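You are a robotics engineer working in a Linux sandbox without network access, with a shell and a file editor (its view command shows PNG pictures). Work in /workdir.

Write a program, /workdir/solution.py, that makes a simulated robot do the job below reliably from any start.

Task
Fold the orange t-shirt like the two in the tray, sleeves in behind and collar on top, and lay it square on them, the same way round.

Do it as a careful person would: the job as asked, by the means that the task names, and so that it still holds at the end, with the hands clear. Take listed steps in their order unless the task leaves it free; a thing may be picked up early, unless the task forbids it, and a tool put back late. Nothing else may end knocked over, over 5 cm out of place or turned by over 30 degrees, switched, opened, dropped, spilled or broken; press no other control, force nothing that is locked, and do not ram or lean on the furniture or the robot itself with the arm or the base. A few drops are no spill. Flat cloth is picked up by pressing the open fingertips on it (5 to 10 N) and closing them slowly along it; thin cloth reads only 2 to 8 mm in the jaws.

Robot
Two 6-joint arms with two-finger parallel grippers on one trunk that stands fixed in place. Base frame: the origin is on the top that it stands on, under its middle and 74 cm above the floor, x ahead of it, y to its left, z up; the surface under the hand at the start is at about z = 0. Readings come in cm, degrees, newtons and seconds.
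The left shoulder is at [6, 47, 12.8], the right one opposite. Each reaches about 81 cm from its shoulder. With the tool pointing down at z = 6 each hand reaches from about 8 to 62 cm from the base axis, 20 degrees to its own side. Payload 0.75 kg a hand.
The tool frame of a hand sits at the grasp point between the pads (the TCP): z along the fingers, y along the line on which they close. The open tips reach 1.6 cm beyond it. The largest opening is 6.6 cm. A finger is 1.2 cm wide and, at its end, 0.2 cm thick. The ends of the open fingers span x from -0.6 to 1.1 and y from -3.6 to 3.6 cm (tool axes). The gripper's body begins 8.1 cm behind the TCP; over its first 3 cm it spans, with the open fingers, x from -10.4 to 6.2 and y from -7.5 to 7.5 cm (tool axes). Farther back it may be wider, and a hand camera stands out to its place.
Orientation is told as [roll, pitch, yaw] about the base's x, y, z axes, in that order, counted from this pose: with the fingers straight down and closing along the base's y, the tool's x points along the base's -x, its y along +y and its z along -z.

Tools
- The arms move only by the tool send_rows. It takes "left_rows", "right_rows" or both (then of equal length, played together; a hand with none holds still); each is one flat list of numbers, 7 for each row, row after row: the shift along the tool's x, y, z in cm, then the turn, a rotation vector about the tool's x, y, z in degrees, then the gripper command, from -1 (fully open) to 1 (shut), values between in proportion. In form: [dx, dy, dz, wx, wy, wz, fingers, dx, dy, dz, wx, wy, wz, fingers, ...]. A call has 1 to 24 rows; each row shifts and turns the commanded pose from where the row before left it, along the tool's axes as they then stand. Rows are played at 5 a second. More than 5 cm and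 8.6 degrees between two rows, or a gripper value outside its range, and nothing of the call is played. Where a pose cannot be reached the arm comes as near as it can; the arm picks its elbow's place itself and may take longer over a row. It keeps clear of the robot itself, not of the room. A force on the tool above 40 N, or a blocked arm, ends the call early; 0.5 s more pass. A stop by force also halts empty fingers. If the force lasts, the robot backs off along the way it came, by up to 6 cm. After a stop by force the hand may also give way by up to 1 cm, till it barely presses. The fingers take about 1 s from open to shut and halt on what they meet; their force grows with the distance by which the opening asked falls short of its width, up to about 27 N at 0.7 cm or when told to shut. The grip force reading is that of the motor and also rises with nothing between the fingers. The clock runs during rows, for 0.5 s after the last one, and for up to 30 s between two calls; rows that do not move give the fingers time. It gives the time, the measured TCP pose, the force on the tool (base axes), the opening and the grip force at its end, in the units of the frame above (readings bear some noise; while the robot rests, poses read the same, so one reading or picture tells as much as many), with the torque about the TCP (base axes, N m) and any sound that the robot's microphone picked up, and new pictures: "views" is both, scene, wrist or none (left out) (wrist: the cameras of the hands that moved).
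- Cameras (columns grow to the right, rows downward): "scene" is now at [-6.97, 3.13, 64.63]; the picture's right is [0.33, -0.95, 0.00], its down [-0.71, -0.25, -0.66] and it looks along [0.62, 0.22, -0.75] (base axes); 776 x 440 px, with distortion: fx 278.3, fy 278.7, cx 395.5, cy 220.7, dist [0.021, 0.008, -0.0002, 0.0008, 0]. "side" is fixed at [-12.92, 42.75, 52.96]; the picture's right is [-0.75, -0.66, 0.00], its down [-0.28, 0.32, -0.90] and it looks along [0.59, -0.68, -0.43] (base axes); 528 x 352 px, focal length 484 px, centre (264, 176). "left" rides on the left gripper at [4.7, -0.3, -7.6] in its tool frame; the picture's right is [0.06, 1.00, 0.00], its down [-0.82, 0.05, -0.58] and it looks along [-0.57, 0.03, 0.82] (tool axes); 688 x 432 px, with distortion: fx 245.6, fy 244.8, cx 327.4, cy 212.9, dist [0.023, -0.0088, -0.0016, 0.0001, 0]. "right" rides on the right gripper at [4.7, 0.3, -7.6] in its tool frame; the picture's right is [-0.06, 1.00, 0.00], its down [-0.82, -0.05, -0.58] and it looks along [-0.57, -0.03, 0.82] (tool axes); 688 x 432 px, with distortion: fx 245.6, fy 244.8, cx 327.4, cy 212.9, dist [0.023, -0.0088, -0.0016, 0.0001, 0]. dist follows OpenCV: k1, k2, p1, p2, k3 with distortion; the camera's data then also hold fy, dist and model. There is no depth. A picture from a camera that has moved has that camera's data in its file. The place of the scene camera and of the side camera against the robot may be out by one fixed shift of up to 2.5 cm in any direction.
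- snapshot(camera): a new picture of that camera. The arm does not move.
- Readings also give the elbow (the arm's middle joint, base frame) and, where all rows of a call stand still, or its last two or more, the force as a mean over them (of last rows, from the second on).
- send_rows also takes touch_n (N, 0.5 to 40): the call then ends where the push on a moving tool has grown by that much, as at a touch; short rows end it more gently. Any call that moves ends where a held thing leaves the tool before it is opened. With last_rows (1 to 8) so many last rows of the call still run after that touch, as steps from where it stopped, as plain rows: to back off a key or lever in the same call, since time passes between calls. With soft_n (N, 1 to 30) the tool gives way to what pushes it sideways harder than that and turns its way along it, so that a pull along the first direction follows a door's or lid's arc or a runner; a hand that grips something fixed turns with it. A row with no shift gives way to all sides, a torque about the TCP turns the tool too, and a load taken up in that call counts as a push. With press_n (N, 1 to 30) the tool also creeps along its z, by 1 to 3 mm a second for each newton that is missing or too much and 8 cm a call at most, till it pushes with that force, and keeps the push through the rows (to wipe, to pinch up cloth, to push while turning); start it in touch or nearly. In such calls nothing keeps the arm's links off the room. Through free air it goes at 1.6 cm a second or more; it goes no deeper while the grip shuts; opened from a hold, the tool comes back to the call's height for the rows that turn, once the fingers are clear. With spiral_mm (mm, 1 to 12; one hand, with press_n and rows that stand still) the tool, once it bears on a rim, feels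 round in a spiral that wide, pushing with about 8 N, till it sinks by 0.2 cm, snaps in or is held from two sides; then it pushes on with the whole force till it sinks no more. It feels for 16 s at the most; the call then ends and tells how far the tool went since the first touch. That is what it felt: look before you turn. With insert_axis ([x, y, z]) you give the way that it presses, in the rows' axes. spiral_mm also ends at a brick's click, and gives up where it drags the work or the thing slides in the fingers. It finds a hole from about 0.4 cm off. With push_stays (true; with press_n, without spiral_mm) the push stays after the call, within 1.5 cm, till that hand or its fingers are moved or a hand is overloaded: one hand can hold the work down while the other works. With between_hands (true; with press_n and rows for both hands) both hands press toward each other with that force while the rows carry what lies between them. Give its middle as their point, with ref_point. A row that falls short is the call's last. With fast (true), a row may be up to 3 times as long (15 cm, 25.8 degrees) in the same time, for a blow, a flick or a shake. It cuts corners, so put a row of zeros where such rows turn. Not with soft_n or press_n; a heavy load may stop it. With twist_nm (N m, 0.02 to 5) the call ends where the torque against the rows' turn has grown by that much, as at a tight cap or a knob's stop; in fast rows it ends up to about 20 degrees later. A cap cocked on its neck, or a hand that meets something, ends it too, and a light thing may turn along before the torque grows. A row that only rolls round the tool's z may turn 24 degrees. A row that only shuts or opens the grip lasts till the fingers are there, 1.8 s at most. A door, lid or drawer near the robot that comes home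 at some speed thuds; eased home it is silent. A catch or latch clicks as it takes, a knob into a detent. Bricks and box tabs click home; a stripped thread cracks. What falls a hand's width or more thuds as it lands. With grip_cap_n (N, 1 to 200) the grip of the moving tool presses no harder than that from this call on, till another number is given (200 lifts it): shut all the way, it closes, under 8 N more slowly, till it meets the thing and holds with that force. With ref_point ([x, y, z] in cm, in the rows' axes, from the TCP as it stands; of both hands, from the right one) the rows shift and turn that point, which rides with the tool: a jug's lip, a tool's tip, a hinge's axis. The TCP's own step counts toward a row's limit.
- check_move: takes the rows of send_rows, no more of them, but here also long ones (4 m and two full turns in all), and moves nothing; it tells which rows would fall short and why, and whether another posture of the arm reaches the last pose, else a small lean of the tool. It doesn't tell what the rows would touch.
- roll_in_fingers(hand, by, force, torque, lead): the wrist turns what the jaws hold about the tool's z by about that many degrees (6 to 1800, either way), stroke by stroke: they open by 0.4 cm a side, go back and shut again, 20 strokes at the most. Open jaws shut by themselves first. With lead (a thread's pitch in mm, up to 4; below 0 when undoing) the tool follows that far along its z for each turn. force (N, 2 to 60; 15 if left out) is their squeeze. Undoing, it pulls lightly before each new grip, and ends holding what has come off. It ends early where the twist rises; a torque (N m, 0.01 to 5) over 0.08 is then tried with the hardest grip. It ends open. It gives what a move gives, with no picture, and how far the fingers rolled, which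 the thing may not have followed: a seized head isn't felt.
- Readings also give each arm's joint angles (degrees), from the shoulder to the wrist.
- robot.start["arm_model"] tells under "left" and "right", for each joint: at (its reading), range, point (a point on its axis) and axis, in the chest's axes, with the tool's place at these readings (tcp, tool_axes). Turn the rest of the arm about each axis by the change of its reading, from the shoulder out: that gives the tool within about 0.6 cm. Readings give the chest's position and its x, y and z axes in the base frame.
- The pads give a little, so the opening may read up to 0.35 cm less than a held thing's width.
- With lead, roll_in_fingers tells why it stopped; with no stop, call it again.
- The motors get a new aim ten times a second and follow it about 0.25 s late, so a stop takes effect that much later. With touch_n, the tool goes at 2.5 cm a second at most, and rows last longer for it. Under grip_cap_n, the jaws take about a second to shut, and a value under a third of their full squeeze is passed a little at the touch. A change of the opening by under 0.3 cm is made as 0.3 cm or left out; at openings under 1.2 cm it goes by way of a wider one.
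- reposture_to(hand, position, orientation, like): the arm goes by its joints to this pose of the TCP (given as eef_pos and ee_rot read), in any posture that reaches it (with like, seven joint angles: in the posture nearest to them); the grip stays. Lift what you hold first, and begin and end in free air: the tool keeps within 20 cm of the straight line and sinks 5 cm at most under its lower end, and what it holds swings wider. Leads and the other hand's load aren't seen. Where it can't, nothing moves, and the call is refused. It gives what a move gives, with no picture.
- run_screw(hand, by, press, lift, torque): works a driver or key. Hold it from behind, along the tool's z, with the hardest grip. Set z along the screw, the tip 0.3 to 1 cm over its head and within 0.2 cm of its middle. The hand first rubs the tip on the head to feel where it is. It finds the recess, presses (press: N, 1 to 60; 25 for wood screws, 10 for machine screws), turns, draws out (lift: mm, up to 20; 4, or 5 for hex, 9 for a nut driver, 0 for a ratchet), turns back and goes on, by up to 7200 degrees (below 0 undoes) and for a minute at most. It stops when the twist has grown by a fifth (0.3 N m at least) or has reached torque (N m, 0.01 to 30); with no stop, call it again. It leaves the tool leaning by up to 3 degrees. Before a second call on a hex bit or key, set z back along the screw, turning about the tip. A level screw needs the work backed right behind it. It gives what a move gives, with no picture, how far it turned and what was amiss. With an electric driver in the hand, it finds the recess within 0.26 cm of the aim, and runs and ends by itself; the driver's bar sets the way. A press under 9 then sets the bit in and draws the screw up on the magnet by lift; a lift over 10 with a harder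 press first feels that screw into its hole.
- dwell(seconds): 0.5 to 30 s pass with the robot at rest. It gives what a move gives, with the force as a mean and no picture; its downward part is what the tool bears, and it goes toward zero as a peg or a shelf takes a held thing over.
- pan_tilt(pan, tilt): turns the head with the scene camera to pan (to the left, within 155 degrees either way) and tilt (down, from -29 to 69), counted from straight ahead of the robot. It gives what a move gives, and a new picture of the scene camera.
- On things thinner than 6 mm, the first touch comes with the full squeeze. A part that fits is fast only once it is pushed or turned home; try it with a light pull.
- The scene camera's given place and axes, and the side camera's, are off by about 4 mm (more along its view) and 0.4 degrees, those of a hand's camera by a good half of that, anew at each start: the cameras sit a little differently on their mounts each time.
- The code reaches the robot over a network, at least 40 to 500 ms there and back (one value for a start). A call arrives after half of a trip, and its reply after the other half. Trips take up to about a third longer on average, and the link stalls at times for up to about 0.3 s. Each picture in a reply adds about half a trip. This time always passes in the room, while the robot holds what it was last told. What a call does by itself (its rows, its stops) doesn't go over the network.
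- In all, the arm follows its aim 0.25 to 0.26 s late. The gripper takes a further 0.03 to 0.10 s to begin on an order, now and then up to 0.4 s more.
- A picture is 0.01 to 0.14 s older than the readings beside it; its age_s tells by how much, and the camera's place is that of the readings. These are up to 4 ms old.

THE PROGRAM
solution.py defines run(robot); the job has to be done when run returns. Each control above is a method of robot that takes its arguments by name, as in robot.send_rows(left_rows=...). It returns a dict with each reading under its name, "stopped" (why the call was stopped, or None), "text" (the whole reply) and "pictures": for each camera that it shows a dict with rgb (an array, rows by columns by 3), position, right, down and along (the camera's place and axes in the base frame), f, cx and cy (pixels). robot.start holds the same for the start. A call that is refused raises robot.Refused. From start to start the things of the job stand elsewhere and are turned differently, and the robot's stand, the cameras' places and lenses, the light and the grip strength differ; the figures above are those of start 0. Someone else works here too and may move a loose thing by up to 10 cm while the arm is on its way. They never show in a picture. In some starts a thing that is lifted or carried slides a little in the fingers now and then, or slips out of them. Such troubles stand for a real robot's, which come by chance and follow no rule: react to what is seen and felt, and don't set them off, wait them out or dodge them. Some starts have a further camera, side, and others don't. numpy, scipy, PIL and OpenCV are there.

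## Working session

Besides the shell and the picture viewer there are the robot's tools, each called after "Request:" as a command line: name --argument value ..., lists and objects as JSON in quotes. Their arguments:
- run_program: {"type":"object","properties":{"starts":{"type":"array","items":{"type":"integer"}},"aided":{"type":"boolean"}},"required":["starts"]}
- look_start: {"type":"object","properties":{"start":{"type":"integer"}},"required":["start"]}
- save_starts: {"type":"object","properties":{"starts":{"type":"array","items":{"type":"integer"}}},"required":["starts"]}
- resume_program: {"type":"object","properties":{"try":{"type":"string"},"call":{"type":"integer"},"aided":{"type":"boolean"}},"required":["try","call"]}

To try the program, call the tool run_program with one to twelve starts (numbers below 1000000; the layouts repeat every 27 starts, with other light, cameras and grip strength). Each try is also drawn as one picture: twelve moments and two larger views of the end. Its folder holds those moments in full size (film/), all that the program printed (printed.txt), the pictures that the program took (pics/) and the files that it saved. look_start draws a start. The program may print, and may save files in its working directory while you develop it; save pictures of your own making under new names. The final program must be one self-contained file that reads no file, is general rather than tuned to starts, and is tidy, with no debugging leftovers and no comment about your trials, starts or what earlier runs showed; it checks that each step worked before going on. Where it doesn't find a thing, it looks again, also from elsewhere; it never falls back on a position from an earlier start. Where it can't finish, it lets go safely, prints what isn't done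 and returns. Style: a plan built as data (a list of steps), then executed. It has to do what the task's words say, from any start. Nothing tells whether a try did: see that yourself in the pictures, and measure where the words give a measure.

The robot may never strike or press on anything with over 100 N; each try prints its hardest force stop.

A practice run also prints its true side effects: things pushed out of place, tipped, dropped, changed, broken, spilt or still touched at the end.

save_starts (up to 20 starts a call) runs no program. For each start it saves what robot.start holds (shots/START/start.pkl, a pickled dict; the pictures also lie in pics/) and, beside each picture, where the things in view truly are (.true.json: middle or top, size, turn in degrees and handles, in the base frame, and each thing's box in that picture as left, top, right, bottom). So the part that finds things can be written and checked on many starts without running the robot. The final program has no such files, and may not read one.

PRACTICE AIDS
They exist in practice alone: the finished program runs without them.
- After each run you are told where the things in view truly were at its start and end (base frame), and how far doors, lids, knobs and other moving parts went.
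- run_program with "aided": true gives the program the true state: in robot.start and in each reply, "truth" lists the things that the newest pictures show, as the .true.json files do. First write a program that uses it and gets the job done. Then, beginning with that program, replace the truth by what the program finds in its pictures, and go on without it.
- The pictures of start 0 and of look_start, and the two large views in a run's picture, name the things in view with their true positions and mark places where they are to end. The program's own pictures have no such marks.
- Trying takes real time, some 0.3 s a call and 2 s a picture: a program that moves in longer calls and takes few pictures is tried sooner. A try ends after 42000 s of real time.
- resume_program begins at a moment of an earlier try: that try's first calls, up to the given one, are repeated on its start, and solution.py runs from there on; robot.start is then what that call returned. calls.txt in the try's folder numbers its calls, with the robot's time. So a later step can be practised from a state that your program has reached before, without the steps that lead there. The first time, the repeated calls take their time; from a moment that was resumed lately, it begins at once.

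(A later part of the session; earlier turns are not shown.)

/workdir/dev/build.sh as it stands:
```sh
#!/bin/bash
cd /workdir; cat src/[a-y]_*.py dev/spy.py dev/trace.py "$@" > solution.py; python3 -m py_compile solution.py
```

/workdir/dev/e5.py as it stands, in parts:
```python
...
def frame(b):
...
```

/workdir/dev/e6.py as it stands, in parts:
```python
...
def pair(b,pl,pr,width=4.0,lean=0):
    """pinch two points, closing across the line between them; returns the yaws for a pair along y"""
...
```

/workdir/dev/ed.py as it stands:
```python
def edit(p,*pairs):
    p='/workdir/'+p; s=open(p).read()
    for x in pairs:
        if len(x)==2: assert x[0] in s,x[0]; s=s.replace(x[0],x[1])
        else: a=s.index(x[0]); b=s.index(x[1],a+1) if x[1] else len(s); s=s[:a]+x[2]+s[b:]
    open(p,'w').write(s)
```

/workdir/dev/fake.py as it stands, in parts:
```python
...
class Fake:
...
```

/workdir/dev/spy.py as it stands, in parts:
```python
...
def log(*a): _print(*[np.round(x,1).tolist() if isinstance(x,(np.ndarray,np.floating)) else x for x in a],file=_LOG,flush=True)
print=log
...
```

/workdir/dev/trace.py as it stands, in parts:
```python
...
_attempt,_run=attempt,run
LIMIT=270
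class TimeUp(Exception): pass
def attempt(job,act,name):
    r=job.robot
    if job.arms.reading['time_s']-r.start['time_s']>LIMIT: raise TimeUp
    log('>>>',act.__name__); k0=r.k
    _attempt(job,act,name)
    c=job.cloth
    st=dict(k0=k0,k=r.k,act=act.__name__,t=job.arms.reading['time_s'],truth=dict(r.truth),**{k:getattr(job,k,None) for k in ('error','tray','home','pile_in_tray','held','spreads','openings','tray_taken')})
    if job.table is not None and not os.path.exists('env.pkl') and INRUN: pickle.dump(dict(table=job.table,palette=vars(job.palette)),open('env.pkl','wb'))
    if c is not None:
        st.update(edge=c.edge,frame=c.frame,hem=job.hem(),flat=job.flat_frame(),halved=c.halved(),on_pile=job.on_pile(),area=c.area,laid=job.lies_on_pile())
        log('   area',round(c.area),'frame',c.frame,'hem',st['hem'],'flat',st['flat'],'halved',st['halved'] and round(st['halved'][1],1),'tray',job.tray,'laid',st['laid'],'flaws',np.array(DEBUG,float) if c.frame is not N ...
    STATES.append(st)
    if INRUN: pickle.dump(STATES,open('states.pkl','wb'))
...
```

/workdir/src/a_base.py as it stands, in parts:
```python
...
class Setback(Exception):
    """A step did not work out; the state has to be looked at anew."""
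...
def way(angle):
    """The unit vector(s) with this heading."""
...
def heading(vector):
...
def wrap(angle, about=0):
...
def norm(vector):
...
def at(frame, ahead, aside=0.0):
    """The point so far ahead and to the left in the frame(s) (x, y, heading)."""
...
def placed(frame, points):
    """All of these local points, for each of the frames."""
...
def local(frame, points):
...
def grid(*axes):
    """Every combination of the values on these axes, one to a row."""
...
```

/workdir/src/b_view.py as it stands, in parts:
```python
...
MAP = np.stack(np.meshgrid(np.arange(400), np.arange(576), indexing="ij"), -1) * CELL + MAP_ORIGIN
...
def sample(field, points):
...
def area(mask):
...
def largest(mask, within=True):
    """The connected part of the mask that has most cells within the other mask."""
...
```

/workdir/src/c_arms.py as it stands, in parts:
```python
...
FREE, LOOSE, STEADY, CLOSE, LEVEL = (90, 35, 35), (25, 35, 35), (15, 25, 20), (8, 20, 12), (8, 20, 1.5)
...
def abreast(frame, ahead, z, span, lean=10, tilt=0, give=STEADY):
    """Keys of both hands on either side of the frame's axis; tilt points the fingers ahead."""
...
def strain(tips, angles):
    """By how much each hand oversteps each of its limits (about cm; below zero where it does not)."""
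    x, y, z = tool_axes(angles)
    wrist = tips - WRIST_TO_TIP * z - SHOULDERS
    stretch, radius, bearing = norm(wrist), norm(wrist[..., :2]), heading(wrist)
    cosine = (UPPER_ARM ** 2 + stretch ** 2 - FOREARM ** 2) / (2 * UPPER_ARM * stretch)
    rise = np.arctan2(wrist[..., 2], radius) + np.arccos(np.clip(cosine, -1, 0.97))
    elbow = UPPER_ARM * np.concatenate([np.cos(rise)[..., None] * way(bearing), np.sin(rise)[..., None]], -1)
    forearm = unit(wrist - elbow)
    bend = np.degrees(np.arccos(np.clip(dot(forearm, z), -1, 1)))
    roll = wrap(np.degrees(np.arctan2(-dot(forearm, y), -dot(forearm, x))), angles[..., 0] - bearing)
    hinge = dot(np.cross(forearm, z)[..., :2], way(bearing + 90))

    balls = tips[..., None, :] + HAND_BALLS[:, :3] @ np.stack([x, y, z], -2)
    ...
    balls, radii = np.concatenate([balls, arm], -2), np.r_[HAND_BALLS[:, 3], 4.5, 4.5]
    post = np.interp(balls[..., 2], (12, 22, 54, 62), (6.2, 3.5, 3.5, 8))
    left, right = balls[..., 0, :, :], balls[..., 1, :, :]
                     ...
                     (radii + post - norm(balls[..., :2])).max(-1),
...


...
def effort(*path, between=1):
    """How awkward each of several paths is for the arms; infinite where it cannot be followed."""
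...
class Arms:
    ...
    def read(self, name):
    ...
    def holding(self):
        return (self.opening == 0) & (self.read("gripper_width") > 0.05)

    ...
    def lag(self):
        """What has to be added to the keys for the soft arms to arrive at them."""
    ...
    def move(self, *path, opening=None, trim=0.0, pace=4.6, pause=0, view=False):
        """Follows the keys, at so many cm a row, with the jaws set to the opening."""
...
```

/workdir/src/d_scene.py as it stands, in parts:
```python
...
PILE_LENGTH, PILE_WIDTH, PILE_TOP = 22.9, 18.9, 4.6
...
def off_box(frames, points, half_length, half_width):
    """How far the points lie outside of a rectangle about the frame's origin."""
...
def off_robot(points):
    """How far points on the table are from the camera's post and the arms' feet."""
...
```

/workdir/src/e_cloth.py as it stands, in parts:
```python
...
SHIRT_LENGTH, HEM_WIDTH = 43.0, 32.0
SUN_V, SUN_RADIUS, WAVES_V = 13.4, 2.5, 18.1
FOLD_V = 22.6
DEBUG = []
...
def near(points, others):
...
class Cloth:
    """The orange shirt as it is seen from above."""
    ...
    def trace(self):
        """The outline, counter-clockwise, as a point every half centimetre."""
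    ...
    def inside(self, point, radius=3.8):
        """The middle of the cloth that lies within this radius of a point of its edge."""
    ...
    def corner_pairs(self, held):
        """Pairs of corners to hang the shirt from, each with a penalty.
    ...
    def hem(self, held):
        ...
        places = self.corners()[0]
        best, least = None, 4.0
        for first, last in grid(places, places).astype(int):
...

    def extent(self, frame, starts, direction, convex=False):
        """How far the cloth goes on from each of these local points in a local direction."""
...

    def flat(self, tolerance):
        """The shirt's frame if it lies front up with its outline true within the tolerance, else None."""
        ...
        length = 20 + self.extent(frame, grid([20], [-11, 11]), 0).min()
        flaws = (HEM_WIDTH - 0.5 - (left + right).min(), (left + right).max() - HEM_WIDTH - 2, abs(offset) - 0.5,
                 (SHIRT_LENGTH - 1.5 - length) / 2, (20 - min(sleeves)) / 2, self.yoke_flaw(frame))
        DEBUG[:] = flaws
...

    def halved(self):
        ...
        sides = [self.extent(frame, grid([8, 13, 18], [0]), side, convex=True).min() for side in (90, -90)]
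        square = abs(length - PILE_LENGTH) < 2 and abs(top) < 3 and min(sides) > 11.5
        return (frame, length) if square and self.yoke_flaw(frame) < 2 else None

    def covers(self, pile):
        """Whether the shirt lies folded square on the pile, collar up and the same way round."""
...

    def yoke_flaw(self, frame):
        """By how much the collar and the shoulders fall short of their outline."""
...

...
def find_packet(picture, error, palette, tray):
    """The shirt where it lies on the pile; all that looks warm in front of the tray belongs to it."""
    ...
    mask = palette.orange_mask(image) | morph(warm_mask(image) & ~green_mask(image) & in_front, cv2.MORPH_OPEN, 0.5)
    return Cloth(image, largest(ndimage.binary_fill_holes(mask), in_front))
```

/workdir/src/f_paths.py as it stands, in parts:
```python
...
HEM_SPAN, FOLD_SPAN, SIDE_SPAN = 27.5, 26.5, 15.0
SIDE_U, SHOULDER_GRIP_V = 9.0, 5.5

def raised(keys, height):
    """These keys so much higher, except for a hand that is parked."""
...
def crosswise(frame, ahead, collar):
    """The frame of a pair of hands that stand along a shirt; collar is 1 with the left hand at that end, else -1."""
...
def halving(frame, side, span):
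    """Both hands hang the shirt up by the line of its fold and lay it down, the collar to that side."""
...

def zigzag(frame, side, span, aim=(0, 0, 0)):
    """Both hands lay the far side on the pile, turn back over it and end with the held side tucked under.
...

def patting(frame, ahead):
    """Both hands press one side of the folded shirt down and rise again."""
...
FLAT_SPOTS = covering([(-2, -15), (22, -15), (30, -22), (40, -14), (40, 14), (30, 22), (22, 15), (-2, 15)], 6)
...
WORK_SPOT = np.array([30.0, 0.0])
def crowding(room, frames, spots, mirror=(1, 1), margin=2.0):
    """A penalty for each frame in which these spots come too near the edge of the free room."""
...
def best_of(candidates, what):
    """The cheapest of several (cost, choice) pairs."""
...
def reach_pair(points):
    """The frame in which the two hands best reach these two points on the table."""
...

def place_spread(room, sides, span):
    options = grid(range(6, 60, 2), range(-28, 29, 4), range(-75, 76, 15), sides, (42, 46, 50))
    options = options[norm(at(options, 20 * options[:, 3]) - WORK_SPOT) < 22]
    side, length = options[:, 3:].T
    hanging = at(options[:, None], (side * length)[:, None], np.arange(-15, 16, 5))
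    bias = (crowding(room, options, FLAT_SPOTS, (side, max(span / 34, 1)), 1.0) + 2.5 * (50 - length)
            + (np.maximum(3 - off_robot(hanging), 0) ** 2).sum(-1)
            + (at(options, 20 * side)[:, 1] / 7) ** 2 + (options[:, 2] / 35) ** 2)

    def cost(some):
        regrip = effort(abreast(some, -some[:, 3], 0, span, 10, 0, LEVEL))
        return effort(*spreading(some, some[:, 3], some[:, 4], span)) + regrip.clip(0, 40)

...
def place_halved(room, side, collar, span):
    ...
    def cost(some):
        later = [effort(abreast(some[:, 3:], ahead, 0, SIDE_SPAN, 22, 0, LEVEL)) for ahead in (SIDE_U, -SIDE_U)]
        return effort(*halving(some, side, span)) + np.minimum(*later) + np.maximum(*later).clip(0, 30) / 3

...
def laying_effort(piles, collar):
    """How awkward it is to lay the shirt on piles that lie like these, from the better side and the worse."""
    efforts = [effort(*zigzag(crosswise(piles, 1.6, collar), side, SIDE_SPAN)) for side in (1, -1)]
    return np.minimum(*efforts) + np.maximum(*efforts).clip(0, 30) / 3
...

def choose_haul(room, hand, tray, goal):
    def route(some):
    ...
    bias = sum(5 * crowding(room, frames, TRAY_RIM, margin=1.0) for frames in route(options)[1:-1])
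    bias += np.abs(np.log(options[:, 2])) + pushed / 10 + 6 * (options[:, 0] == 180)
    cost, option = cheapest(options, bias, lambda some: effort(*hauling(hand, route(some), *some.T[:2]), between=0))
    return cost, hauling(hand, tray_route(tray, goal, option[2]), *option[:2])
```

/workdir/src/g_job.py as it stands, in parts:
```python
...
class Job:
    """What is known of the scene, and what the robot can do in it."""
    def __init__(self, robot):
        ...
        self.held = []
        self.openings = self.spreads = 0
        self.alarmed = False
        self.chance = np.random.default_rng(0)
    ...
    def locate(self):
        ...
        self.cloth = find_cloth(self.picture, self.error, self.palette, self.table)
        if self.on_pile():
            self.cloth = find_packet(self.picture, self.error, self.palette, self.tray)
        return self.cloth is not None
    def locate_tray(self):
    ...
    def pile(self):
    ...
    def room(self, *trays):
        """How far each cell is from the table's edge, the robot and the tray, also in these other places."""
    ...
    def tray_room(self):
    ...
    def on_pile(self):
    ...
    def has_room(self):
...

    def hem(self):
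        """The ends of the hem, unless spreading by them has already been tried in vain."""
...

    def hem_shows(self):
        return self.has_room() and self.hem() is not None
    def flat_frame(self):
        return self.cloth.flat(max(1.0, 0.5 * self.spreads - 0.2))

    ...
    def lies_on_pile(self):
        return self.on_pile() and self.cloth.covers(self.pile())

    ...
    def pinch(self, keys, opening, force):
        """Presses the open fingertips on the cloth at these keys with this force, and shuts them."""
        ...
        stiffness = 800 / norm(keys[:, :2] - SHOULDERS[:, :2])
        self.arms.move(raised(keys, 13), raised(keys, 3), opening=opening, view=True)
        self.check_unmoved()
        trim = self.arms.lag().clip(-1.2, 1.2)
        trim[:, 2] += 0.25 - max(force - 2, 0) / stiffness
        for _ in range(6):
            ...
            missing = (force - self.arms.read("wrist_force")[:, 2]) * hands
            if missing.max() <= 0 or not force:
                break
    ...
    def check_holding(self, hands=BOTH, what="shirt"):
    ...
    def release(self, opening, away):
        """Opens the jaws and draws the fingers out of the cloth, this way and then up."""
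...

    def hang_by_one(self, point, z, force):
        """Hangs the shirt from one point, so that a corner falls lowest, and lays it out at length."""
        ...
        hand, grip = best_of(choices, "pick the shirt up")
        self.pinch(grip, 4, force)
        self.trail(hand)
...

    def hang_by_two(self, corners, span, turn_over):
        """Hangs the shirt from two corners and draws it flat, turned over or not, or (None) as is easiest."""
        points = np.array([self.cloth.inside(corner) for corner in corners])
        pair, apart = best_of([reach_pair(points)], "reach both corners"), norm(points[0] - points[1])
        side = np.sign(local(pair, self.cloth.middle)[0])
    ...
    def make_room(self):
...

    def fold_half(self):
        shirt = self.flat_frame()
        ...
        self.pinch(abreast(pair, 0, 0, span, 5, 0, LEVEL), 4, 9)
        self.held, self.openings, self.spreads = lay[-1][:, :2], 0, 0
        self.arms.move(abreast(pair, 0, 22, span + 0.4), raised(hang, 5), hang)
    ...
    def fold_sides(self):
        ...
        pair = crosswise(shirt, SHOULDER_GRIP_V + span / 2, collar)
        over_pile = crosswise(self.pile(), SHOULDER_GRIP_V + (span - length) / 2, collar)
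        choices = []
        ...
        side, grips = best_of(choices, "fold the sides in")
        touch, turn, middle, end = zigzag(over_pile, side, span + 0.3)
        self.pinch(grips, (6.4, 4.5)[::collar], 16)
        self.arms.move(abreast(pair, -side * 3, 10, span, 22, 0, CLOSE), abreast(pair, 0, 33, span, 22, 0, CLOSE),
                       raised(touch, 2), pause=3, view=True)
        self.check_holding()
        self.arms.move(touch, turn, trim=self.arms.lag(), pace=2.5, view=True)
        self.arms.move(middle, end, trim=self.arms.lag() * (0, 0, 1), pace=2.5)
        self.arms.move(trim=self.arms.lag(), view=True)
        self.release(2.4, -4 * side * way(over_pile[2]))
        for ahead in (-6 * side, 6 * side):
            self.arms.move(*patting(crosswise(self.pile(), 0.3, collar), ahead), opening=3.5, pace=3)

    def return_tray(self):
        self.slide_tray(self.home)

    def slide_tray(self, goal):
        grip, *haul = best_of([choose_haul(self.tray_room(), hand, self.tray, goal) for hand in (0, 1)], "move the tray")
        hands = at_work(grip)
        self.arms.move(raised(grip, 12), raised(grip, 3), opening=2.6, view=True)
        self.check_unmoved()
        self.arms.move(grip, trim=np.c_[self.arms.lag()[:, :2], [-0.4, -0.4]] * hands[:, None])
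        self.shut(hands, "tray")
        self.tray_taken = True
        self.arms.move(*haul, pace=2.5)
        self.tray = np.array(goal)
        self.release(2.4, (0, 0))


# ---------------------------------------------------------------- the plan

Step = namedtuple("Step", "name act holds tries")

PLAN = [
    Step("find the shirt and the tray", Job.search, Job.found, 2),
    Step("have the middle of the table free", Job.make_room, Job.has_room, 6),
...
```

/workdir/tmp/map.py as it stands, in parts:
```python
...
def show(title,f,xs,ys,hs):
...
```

View /workdir/tmp/m.png

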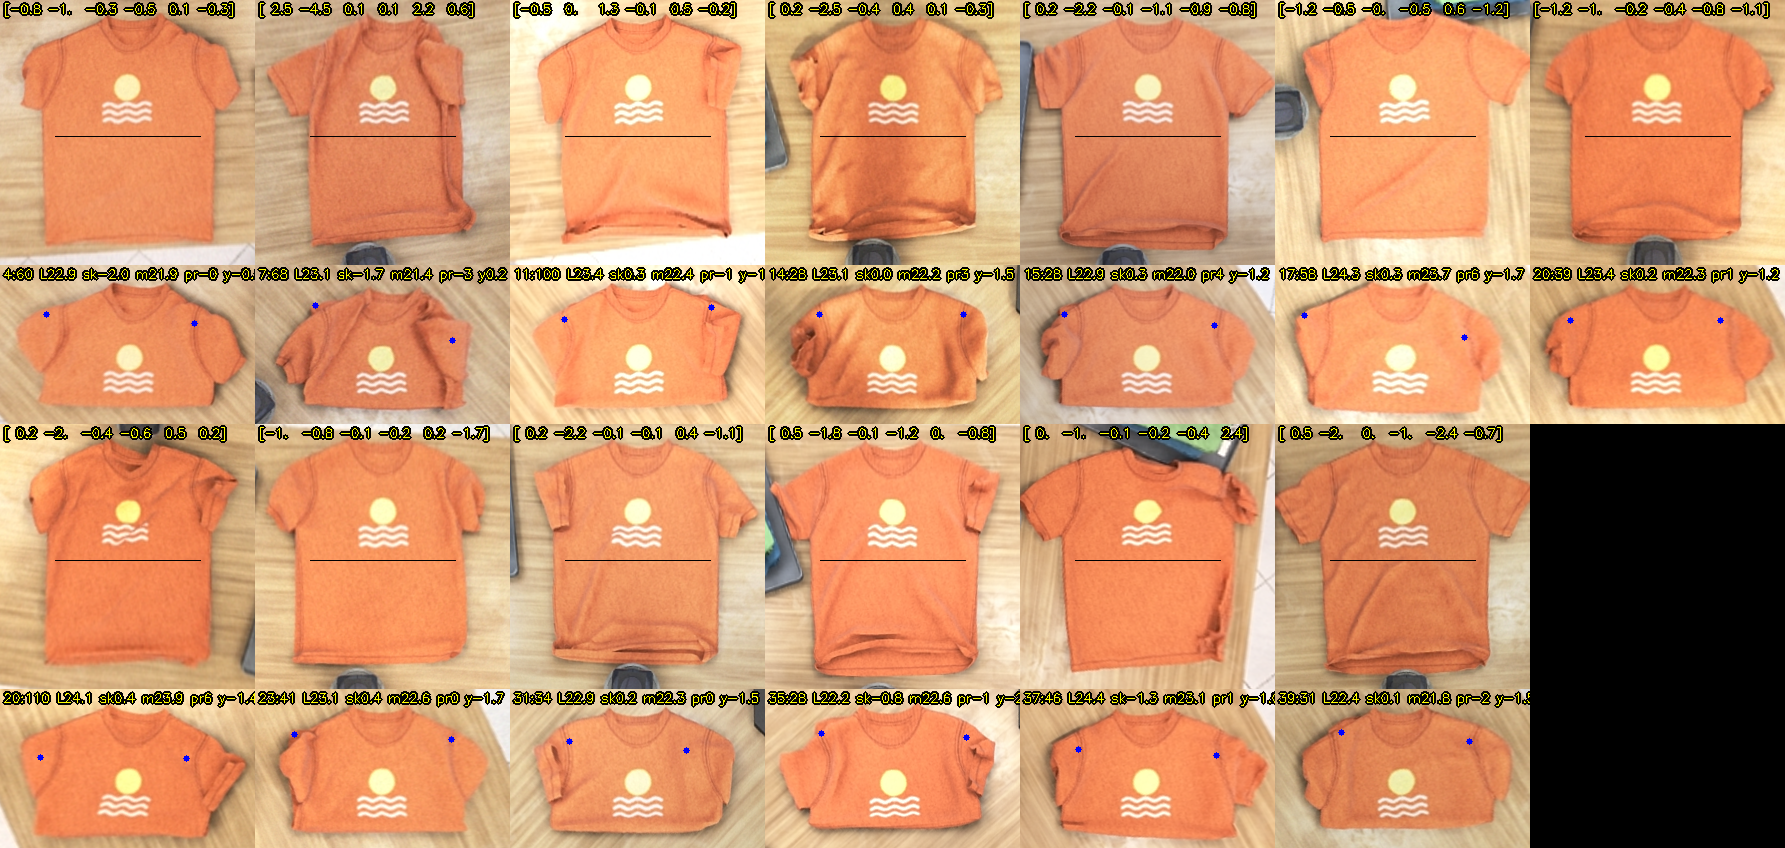

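```bash
cd /workdir && python3 - <<'E'
exec(open('dev/ed.py').read())
edit('src/c_arms.py',('self.read("gripper_width") > 0.05','self.read("gripper_width") > 0.11'),
 ('(6.2, 3.5, 3.5, 8)','(6.8, 4, 4, 8)'))
edit('src/e_cloth.py',('FOLD_V = 22.6','FOLD_V = 21.9'),
('        best, least = None, 4.0','    def extent(','''        best, least = None, 5.5
        for first, last in grid(places, places).astype(int):
            stretch = np.roll(self.edge, -first, 0)[:(last - first) % len(self.edge) + 1]
            ends = stretch[[0, -1]]
            width, inward = norm(ends[1] - ends[0]), np.r_[ends.mean(0), heading(ends[1] - ends[0]) + 90]
            if not 23 < width < 35 or (self.frame is not None and local(self.frame, inward[:2])[0] < 31):
                continue
            bow = np.abs(local(inward, stretch)[:, 0] + 0.7).mean()
            starts = grid((4, 8, 12, 15), [0])
            widths = np.r_[width, self.extent(inward, starts, 90) + self.extent(inward, starts, -90)]
            fault = (bow / 1.1) ** 2 + np.mean(((widths + 1 - HEM_WIDTH) / 2.8) ** 2)
            if self.frame is not None:
                fault /= 1.5
            elif self.area < 1200:
                fault += (1, 3, 7)[near(ends, held).sum()]
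            if fault < least:
                best, least = ends, fault
        return best

'''),
('abs(offset) - 0.5,','abs(offset) / 2,'),('(20 - min(sleeves)) / 2, self.yoke_flaw(frame))','(20 - min(sleeves)) / 2, self.yoke_flaw(frame) / 2)'),
('abs(length - PILE_LENGTH) < 2 and','abs(length - FOLD_V - 0.7) < 1.7 and'),
('    def covers(','    def yoke_flaw','''    def overhang(self, pile):
        """How far the cloth passes the pile's left and right side, its fold and its collar, each at two places."""
        sides = [self.extent(pile, grid((-6, 8), [0]), side, convex=True) - (9.6, 9.2) for side in (90, -90)]
        ends = [self.extent(pile, grid([0], (5, -5)), end, convex=True) - edge for end, edge in ((0, 11.3), (180, 11.9))]
        return np.array(sides + ends)

    def covers(self, pile, tolerance):
        """Whether the shirt lies folded square on the pile, collar up and the same way round."""
        return (self.frame is not None and abs(wrap(self.frame[2] - pile[2])) < 20
                and abs(local(pile, at(self.frame, SUN_V))[1]) < tolerance + 1
                and np.abs(self.overhang(pile)).max() < tolerance)

'''))
edit('src/f_paths.py',('SIDE_U, SHOULDER_GRIP_V = 9.0, 5.5','SIDE_U, SHOULDER_GRIP_V = 9.3, 5.5'),
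('def zigzag(','def patting(','''def zigzag(frame, side, span, outward_by=0, turn=0):
    """Both hands lay the far side on the pile, turn back over it and end with the held side tucked under.

    The far side can be laid farther outward, and turned about the middle of its fold.
    """
    keys = []
    for ahead, z, tilt, share in ((-6.5, 32, 0, 1), (11.1, 17, 0, 0.8), (2.2, 9.5, 18, 0.35), (-6.5, 2.5, 35, 0)):
        fold = np.concatenate([at(frame, side * (PILE_WIDTH / 2 + share * outward_by)), frame[..., 2:] + share * turn], -1)
        keys.append(abreast(fold, side * (ahead - PILE_WIDTH / 2), PILE_TOP + z, span, 22, side * tilt, CLOSE))
    return keys


'''),
('def place_spread(','    def cost(some):','''def place_spread(room, sides, span):
    options = grid(range(6, 60, 2), range(-28, 29, 4), range(-75, 76, 15), sides, (42, 46, 50))
    options = options[norm(at(options, 20 * options[:, 3]) - WORK_SPOT) < 22]
    side, length = options[:, 3:].T
    swept = grid((0.6, 0.8, 1), range(-15, 16, 5))
    hanging = at(options[:, None], (side * length)[:, None] * swept[:, 0], swept[:, 1])
    bias = (crowding(room, options, FLAT_SPOTS, (side, max(span / 34, 1)), 1.0) + 2.5 * (50 - length)
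            + 2 * crowding(room, options, grid([0], (-span / 2, span / 2)), margin=4.5)
            + 2 * (np.maximum(3 - off_robot(hanging), 0) ** 2).sum(-1)
            + (at(options, 20 * side)[:, 1] / 7) ** 2 + (options[:, 2] / 35) ** 2 + 60 * (side < 0))

'''),
('''        return effort(*halving(some, side, span)) + np.minimum(*later)''','''        path = halving(some, side, span) + [abreast(some, -3 * side, 8, span, 10, 35 * side)]
        return effort(*path) + np.minimum(*later)'''),
('def choose_haul(room, hand, tray, goal):','def choose_haul(room, hand, tray, pile, goal):'),
('''    bias += np.abs(np.log(options[:, 2])) + pushed / 10 + 6 * (options[:, 0] == 180)
''','''    gap = off_box(pile, placed(tray, way(options[:, 0]) * (15, 11.75)), PILE_LENGTH / 2, PILE_WIDTH / 2)
    bias += np.abs(np.log(options[:, 2])) + pushed / 10 + 6 * (options[:, 0] == 180) + 12 * (3.5 - gap).clip(0, 2) ** 2
'''),
('crosswise(piles, 1.6, collar)','crosswise(piles, 2.4, collar)'))
edit('src/g_job.py',
('        self.openings = self.spreads = 0\n        self.alarmed = False','        self.openings = self.spreads = self.all_spreads = 0\n        self.alarmed = self.approved = False'),
('    def hem(self):','    def hem_shows','''    def grips_near(self, corners):
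        """Where to pinch the cloth near these corners, clear of the tray, the robot and the table's edge."""
        cells = self.cloth.cells
        penalty = 10 * np.maximum(2.5 - sample(self.room(), cells), 0)
        return np.array([cells[(norm(cells - self.cloth.inside(corner)) + penalty).argmin()] for corner in corners])

    def hem(self):
        """Where to pinch the ends of the hem, unless they are out of reach or have been tried in vain."""
        ends = self.cloth.hem(self.held)
        if ends is None or self.spreads >= 2:
            return None
        points = self.grips_near(ends)
        return points if norm(points - ends).max() < 5 and np.isfinite(reach_pair(points)[0]) else None

'''),
('self.cloth.flat(max(1.0, 0.5 * self.spreads - 0.2))','self.cloth.flat(np.clip(0.25 * self.all_spreads + 0.7, 1, 3))'),
('self.cloth.covers(self.pile())','self.cloth.covers(self.pile(), 3.5 if self.approved else 2.1)'),
('''        self.arms.move(raised(keys, 13), raised(keys, 3), opening=opening, view=True)''','''        self.arms.move(raised(keys, 13), raised(keys, 3), opening=opening, view=True)'''),
('0.25 - max(force - 2, 0) / stiffness','0.25 - (force - 2) / stiffness'),(' <= 0 or not force:',' <= 0:'),
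('def hang_by_one(self, point, z, force):','def hang_by_one(self, point, z):'),('self.pinch(grip, 4, force)','self.pinch(grip, 4, 9)'),
('def hang_by_two(self, corners, span, turn_over):','def hang_by_two(self, points, span, turn_over):'),
('''        """Hangs the shirt from two corners and draws it flat, turned over or not, or (None) as is easiest."""
        points = np.array([self.cloth.inside(corner) for corner in corners])
''','''        """Hangs the shirt from two points and draws it flat, turned over or not, or (None) as is easiest."""
'''),
('        if self.on_pile():\n            self.hang_by_one','    def fold_half','''        self.openings, self.spreads, self.approved = self.openings + 1, 0, False
        if self.on_pile():
            self.hang_by_one(at(self.pile(), *self.chance.uniform((-8, -5), (-5, 5))), PILE_TOP + 1)
            return
        choices = []
        for penalty, corners in sorted(self.cloth.corner_pairs(self.held), key=lambda pair: pair[0])[:6]:
            points = self.grips_near(corners)
            whim = self.chance.uniform(0, min(self.openings - 1, 5))
            choices.append((penalty + norm(points - corners).sum() + reach_pair(points)[0] / 3 + whim, points))
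        cost, points = min(choices, key=lambda choice: choice[0], default=(np.inf, None))
        if not np.isfinite(cost):
            self.hang_by_one(self.grips_near([self.cloth.cells[norm(self.cloth.cells - WORK_SPOT).argmin()]])[0], 0)
        elif self.openings % 4 == 0 and self.cloth.area < 1100:
            self.hang_by_one(points[near(points, self.held).argmin()], 0)
        else:
            apart = norm(points[0] - points[1])
            self.hang_by_two(points, np.clip(HEM_SPAN, apart, apart + 9), None)

    def spread(self):
        """Draws the shirt flat by its hem, and turns it over if its print doesn't show."""
        points = self.hem()
        self.spreads, self.all_spreads = self.spreads + 1, self.all_spreads + 1
        self.hang_by_two(points, HEM_SPAN, self.cloth.frame is None)

'''),
('self.held, self.openings, self.spreads = lay[-1][:, :2], 0, 0','self.held = lay[-1][:, :2]\n        self.openings = self.spreads = self.all_spreads = 0'),
('SHOULDER_GRIP_V + (span - length) / 2, collar)','SHOULDER_GRIP_V + (span - length) / 2 + 0.8, collar)'),
('        touch, turn, middle, end = zigzag','    def slide_tray','''        self.pinch(grips, (6.4, 4.5)[::collar], 16)
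        self.arms.move(abreast(pair, -side * 3, 10, span, 22, 0, CLOSE), abreast(pair, 0, 33, span, 22, 0, CLOSE))
        self.lay_square(over_pile, side, span + 1.0, collar)
        self.release(2.4, -4 * side * way(over_pile[2]))
        for ahead in (-6 * side, 6 * side):
            self.arms.move(*patting(crosswise(self.pile(), 0.3, collar), ahead), opening=3.5, pace=3)

    def lay_square(self, frame, side, span, collar):
        """Lays the hanging shirt on the pile, and lifts it and lays it anew while its edges miss the pile's."""
        far = int(side != collar)
        aim = np.zeros(3)
        for tolerance in (0.7, 0.8, 1.0, 1.3, np.inf):
            aimed = np.r_[at(frame, 0, -collar * aim[2]), frame[2]]
            touch, turn, middle, end = zigzag(aimed, side, span, aim[0], aim[1] * side * collar)
            self.arms.move(raised(touch, 2), pause=3)
            self.check_holding()
            self.arms.move(touch, turn, trim=self.arms.lag(), pace=2.5)
            self.arms.move(middle, end, trim=self.arms.lag() * (0, 0, 1), pace=2.5)
            self.arms.move(trim=self.arms.lag(), view=True)
            packet = find_packet(self.arms.reading["pictures"]["scene"], self.error, self.palette, self.tray)
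            over = packet.overhang(self.pile())
            misses = np.array([over[far].sum(), over[far, 1] - over[far, 0], over[2, far] - over[3, far]]) / 2
            log("LAY", side, collar, aim, over, misses, packet.frame is not None)
            if np.abs(misses).max() < tolerance:
                return
            aim = np.clip(aim - misses * (1.5, 7.5, 0.8), (-5, -18, -3), (5, 18, 3))
            self.arms.move(*(abreast(aimed, 2 * side, PILE_TOP + z, span, 22, 0, CLOSE) for z in (14, 26)))

    def return_tray(self):
        self.approved = True
        self.slide_tray(self.home)

'''),
('''        grip, *haul = best_of([choose_haul(self.tray_room(), hand, self.tray, goal) for hand in (0, 1)], "move the tray")
''','''        hauls = [choose_haul(self.tray_room(), hand, self.tray, self.pile(), goal) for hand in (0, 1)]
        grip, *haul = best_of(hauls, "move the tray")
'''))
edit('dev/trace.py',("    log('>>>',act.__name__); k0=r.k","    if NOREDO and job.on_pile() and act is not Job.return_tray: raise TimeUp\n    log('>>>',act.__name__); k0=r.k"),('LIMIT=270','LIMIT=250; NOREDO=True'))
E
dev/build.sh; time python3 tmp/dry.py 2>&1 | grep -v '^[0-9]\+ ' | cut -c1-170 | tail -30
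```

```text
search cpu 0.0+0.4 sim 3 [1, 1, 0, 0, 0, 0, 0, 0] 0.0 [38.1, 36.2, -2.6]
open_out cpu 0.8+0.1 sim 22 [1, 1, 0, 0, 0, 0, 0, 0] 0.0 [38.1, 36.2, -2.5]
open_out cpu 0.8+0.2 sim 22 [1, 1, 1, 0, 0, 0, 0, 0] 0.0 [38.1, 36.2, -2.5]
spread cpu 0.7+0.2 sim 22 [1, 1, 1, 0, 0, 0, 0, 0] 0.1 [38.1, 36.2, -2.5]
flaws [0.2, -1.8, 0.9, 0.2, 2.0, 0.7]
Traceback (most recent call last):
  File "/workdir/tmp/dry.py", line 16, in <module>
    do(Job.search,0); do(Job.open_out,1); do(Job.open_out,3); do(Job.spread,3); log("flaws",np.array(DEBUG)); job.spreads=20; do(Job.fold_half,4); do(Job.draw_tray,5); do
                                                                                                                              ~~^^^^^^^^^^^^^^^^^
  File "/workdir/tmp/dry.py", line 12, in do
    try: act(job)
         ~~~^^^^^
  File "<string>", line 1111, in fold_half
  File "<string>", line 613, in extent
  File "<string>", line 58, in placed
IndexError: too many indices for array: array is 0-dimensional, but 1 were indexed
real	0m3.666s
user	0m3.871s
sys	0m0.227s
```

```bash
cd /workdir && sed -i 's/job.spreads=20/job.all_spreads=20/' tmp/dry.py; python3 tmp/dry.py 2>&1 | grep -v '^[0-9]\+ ' | cut -c1-170 | tail -12; cat dev/fake.py | head -30
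```

```text
draw_tray cpu 0.6+0.7 sim 16 [1, 0, 0, 0, 1, 1, 0, 0] 0.0 [32.7, 23.8, -84.2]
LAY 1 1 [0.0, 0.0, 0.0] [[-9.6, -5.2], [-9.6, -7.7], [-11.3, -11.3], [-11.9, -11.9]] [-7.4, 2.2, 0.3] False
LAY 1 1 [5.0, -16.5, -0.2] [[-9.6, -5.2], [-9.6, -7.7], [-11.3, -11.3], [-11.9, -11.9]] [-7.4, 2.2, 0.3] False
LAY 1 1 [5.0, -18.0, -0.5] [[-9.6, -5.2], [-9.6, -7.7], [-11.3, -11.3], [-11.9, -11.9]] [-7.4, 2.2, 0.3] False
LAY 1 1 [5.0, -18.0, -0.7] [[-9.6, -5.2], [-9.6, -7.7], [-11.3, -11.3], [-11.9, -11.9]] [-7.4, 2.2, 0.3] False
LAY 1 1 [5.0, -18.0, -1.0] [[-9.6, -5.2], [-9.6, -7.7], [-11.3, -11.3], [-11.9, -11.9]] [-7.4, 2.2, 0.3] False
fold_sides cpu 1.4+0.8 sim 83 [1, 0, 0, 0, 0, 0, 0, 0] 0.0 [32.7, 23.8, -84.2]
return_tray cpu 0.3+0.2 sim 15 [1, 1, 0, 0, 0, 0, 0, 0] 0.0 [38.1, 36.2, -2.6]
make_room cpu 0.3+0.2 sim 15 [1, 1, 0, 0, 0, 0, 0, 0] 0.0 [38.1, 36.2, -2.6]
let_go cpu 0.0+0.1 sim 1 [1, 1, 0, 0, 0, 0, 0, 0] 0.0 [38.1, 36.2, -2.6]
open_out cpu 0.8+0.8 sim 20 [1, 1, 0, 0, 0, 0, 0, 0] 0.0 [35.6, 27.3, 5.7]
open_out cpu 0.6+0.2 sim 21 [1, 1, 0, 0, 0, 0, 0, 0] 0.0 [38.1, 36.2, -2.6]
# kinematic stand-in used only to catch programming errors before a real run
import numpy as np, pickle, json, sys, os
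from scipy.spatial.transform import Rotation as Rot
R0=np.diag([-1.,1,-1])
class Fake:
    class Refused(Exception): pass
    def __init__(s,i,script):
        s.start=pickle.load(open(f'/workdir/shots/{i}/start.pkl','rb')); s.truth=json.load(open(f'/workdir/shots/{i}/pics/000_scene.true.json'))['things']
        s.start['truth']=s.truth; s.t=0; s.script=script; s.n=0
        s.p={h:(np.array(s.start[h+'_eef_pos']),Rot.from_euler('xyz',s.start[h+'_ee_rot'],degrees=True).as_matrix()@R0) for h in('left','right')}
    def out(s,cam=None):
        s.n+=1; s.t+=0.8; r=dict(s.start); r['pictures']={cam:s.start['pictures'][cam]} if cam else {}; r['time_s']=round(s.t,1)
        for h,(p,R) in s.p.items(): r[h+'_eef_pos']=list(p); r[h+'_ee_rot']=list(np.round(Rot.from_matrix(R@R0).as_euler('xyz',degrees=True),1))
        s.script(s); return r
    def send_rows(s,**k):
        for h in s.p:
            if h+'_rows' in k:
                rows=np.reshape(k[h+'_rows'],(-1,7)); assert len(rows)<=24; n=len(rows)
                for x in rows:
                    p,R=s.p[h]; assert np.linalg.norm(x[:3])<=5 and np.linalg.norm(x[3:6])<=8.6,x
                    s.p[h]=(p+R@x[:3],R@Rot.from_rotvec(x[3:6],degrees=True).as_matrix())
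        s.t+=n*0.2; return s.out()
    def snapshot(s,camera): return s.out(camera)
    def pan_tilt(s,pan,tilt): return s.out('scene')
```

```bash
cd /workdir && python3 - <<'E'
exec(open('dev/ed.py').read())
edit('src/e_cloth.py',('''    return Cloth(image, largest(ndimage.binary_fill_holes(mask), in_front))
''','''    mask = largest(ndimage.binary_fill_holes(mask), in_front)
    return Cloth(image, mask) if area(mask) > 80 else None
'''))
edit('src/g_job.py',('''            over = packet.overhang''','''            if packet is None:
                raise Setback("the shirt doesn't show on the pile")
            over = packet.overhang'''))
E
dev/build.sh; cat > tmp/first.py <<'E'
import sys; sys.path.insert(0,'/workdir/dev')
exec(open('/workdir/dev/vt.py').read())
from fake import Fake
_ps=place_spread; ims=[]
for i in range(27):
    f=Fake(i,lambda s:None); job=Job(f); job.picture=f.start['pictures']['scene']; job.locate()
    if not job.has_room():
        job.slide_tray=lambda g:setattr(job,'tray',g); job.make_room()
    c,p=place_spread(job.room(),[1,-1],27.5); c2,p2=place_spread(job.room(),[-1],27.5)
    print(i,job.tray.round(),job.has_room(),round(c),p.astype(int),'|',round(c2-60) if np.isfinite(c2) else c2,p2.astype(int))
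E
python3 tmp/first.py
```

```text
Traceback (most recent call last):
  File "/workdir/tmp/first.py", line 8, in <module>
    job.slide_tray=lambda g:setattr(job,'tray',g); job.make_room()
                                                   ~~~~~~~~~~~~~^^
  File "/workdir/src/g_job.py", line 217, in make_room
    places = np.r_[0, 0, self.home[2]] + grid(range(6, 46, 3), range(-44, 45, 3), range(-45, 46, 15))
                         ~~~~~~~~~^^^
TypeError: 'NoneType' object is not subscriptable
```

```bash
cd /workdir && cat > tmp/first.py <<'E'
import sys; sys.path.insert(0,'/workdir/dev')
exec(open('/workdir/dev/vt.py').read())
from fake import Fake
for i in range(27):
    f=Fake(i,lambda s:None); job=Job(f); job.picture=f.start['pictures']['scene']; job.error=np.zeros(6)
    T=[t for t in f.truth if t['name']=='ironing tray'][0]
    if not job.locate_tray(): print(i,'no tray'); continue
    job.error[:2]=T['centre'][:2]-job.tray[:2]; job.tray=None; job.locate()
    if not job.has_room():
        job.slide_tray=lambda g:setattr(job,'tray',g); job.make_room()
    c,p=place_spread(job.room(),[1,-1],27.5); c2,p2=place_spread(job.room(),[-1],27.5)
    print(i,job.tray.round(),'edge',MAP[:,288][job.table[:,288]][:,0].max(),round(c),p.astype(int),'|',round(c2-60) if np.isfinite(c2) else c2,p2.astype(int))
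E
python3 tmp/first.py
```

```text
0 [36. 38. -5.] edge 62.25 9 [ 8  0  0  1 50] | 6 [58  0  0 -1 50]
1 [35. 35.  2.] edge 53.75 9 [ 8  0  0  1 50] | 32 [50  4  0 -1 42]
2 [37. 30. -0.] edge 64.25 12 [ 8 -4  0  1 50] | 10 [58 -4  0 -1 50]Traceback (most recent call last):
  File "/workdir/tmp/first.py", line 6, in <module>
    T=[t for t in f.truth if t['name']=='ironing tray'][0]
      ~~~~~~~~~~~~~~~~~~~~~~~~~~~~~~~~~~~~~~~~~~~~~~~~~^^^
IndexError: list index out of range
```

```bash
cd /workdir && sed -i 's/^for i in range(27):/for i in [x for x in range(4,27)]:/' tmp/first.py && sed -i "s/    T=\[t for t in f.truth if t\['name'\]=='ironing tray'\]\[0\]/    T=([t for t in f.truth if t['name']=='ironing tray']+[None])[0]\n    if T is None: continue/" tmp/first.py && python3 tmp/first.py
```

```text
4 [34. 37.  9.] edge 55.25 9 [ 8  0  0  1 50] | 24 [50  0  0 -1 42]
5 [41. 44. -0.] edge 67.0 9 [ 8  0  0  1 50] | 6 [58  0  0 -1 50]
6 [37. 35. -7.] edge 58.25 9 [ 8  0  0  1 50] | 15 [54  0  0 -1 46]
7 [37. 44.  9.] edge 59.0 9 [ 8  0  0  1 50] | 14 [54  0  0 -1 46]
8 [36. 29. 17.] edge 55.75 14 [10 -4  0  1 50] | 26 [50 -4  0 -1 42]
9 [ 35.  41. -13.] edge 61.25 9 [ 8  0  0  1 50] | 13 [58  0  0 -1 50]
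10 [ 32.  26. -16.] edge 52.0 31 [ 12 -12   0   1  46] | 39 [48 -8  0 -1 42]
11 [35. 44. 11.] edge 63.25 9 [ 8  0  0  1 50] | 7 [58  0  0 -1 50]
12 [32. 37. -2.] edge 56.0 9 [ 8  0  0  1 50] | 24 [50  0  0 -1 42]
13 [14. 23. 45.] edge 65.0 29 [ 12 -16  15   1  50] | 12 [ 58 -12   0  -1  50]
14 [31. 31. 17.] edge 56.75 11 [ 8 -4  0  1 50] | 26 [ 54 -12   0  -1  46]
15 [ 30.  30. 173.] edge 54.0 18 [ 8 -4  0  1 50] | 27 [50 -4  0 -1 42]
16 [36. 38.  4.] edge 68.5 9 [ 8  0  0  1 50] | 6 [58  0  0 -1 50]
17 [39. 32.  5.] edge 60.0 11 [ 8 -4  0  1 50] | 15 [54  0  0 -1 46]
18 [ 47.  38. -18.] edge 63.0 11 [10  0  0  1 50] | 8 [58  0  0 -1 50]
19 [38. 36. -2.] edge 64.75 9 [ 8  0  0  1 50] | 6 [58  0  0 -1 50]
20 [ 36.  37. -11.] edge 57.5 9 [ 8  0  0  1 50] | 22 [54  4  0 -1 46]
21 [ 33.  32. -11.] edge 52.0 11 [ 8 -4  0  1 50] | 40 [48  0  0 -1 42]
22 no tray
23 [ 33.  32. -18.] edge 52.0 11 [ 8 -4  0  1 50] | 42 [48  0  0 -1 42]
24 [37. 41. 15.] edge 64.5 9 [ 8  0  0  1 50] | 6 [58  0  0 -1 50]
25 [34. 45. -0.] edge 58.5 9 [ 8  0  0  1 50] | 14 [54  0  0 -1 46]
26 [  7. -23. 177.] edge 68.75 29 [ 12  16 -15   1  50] | 11 [58  4  0 -1 50]
```

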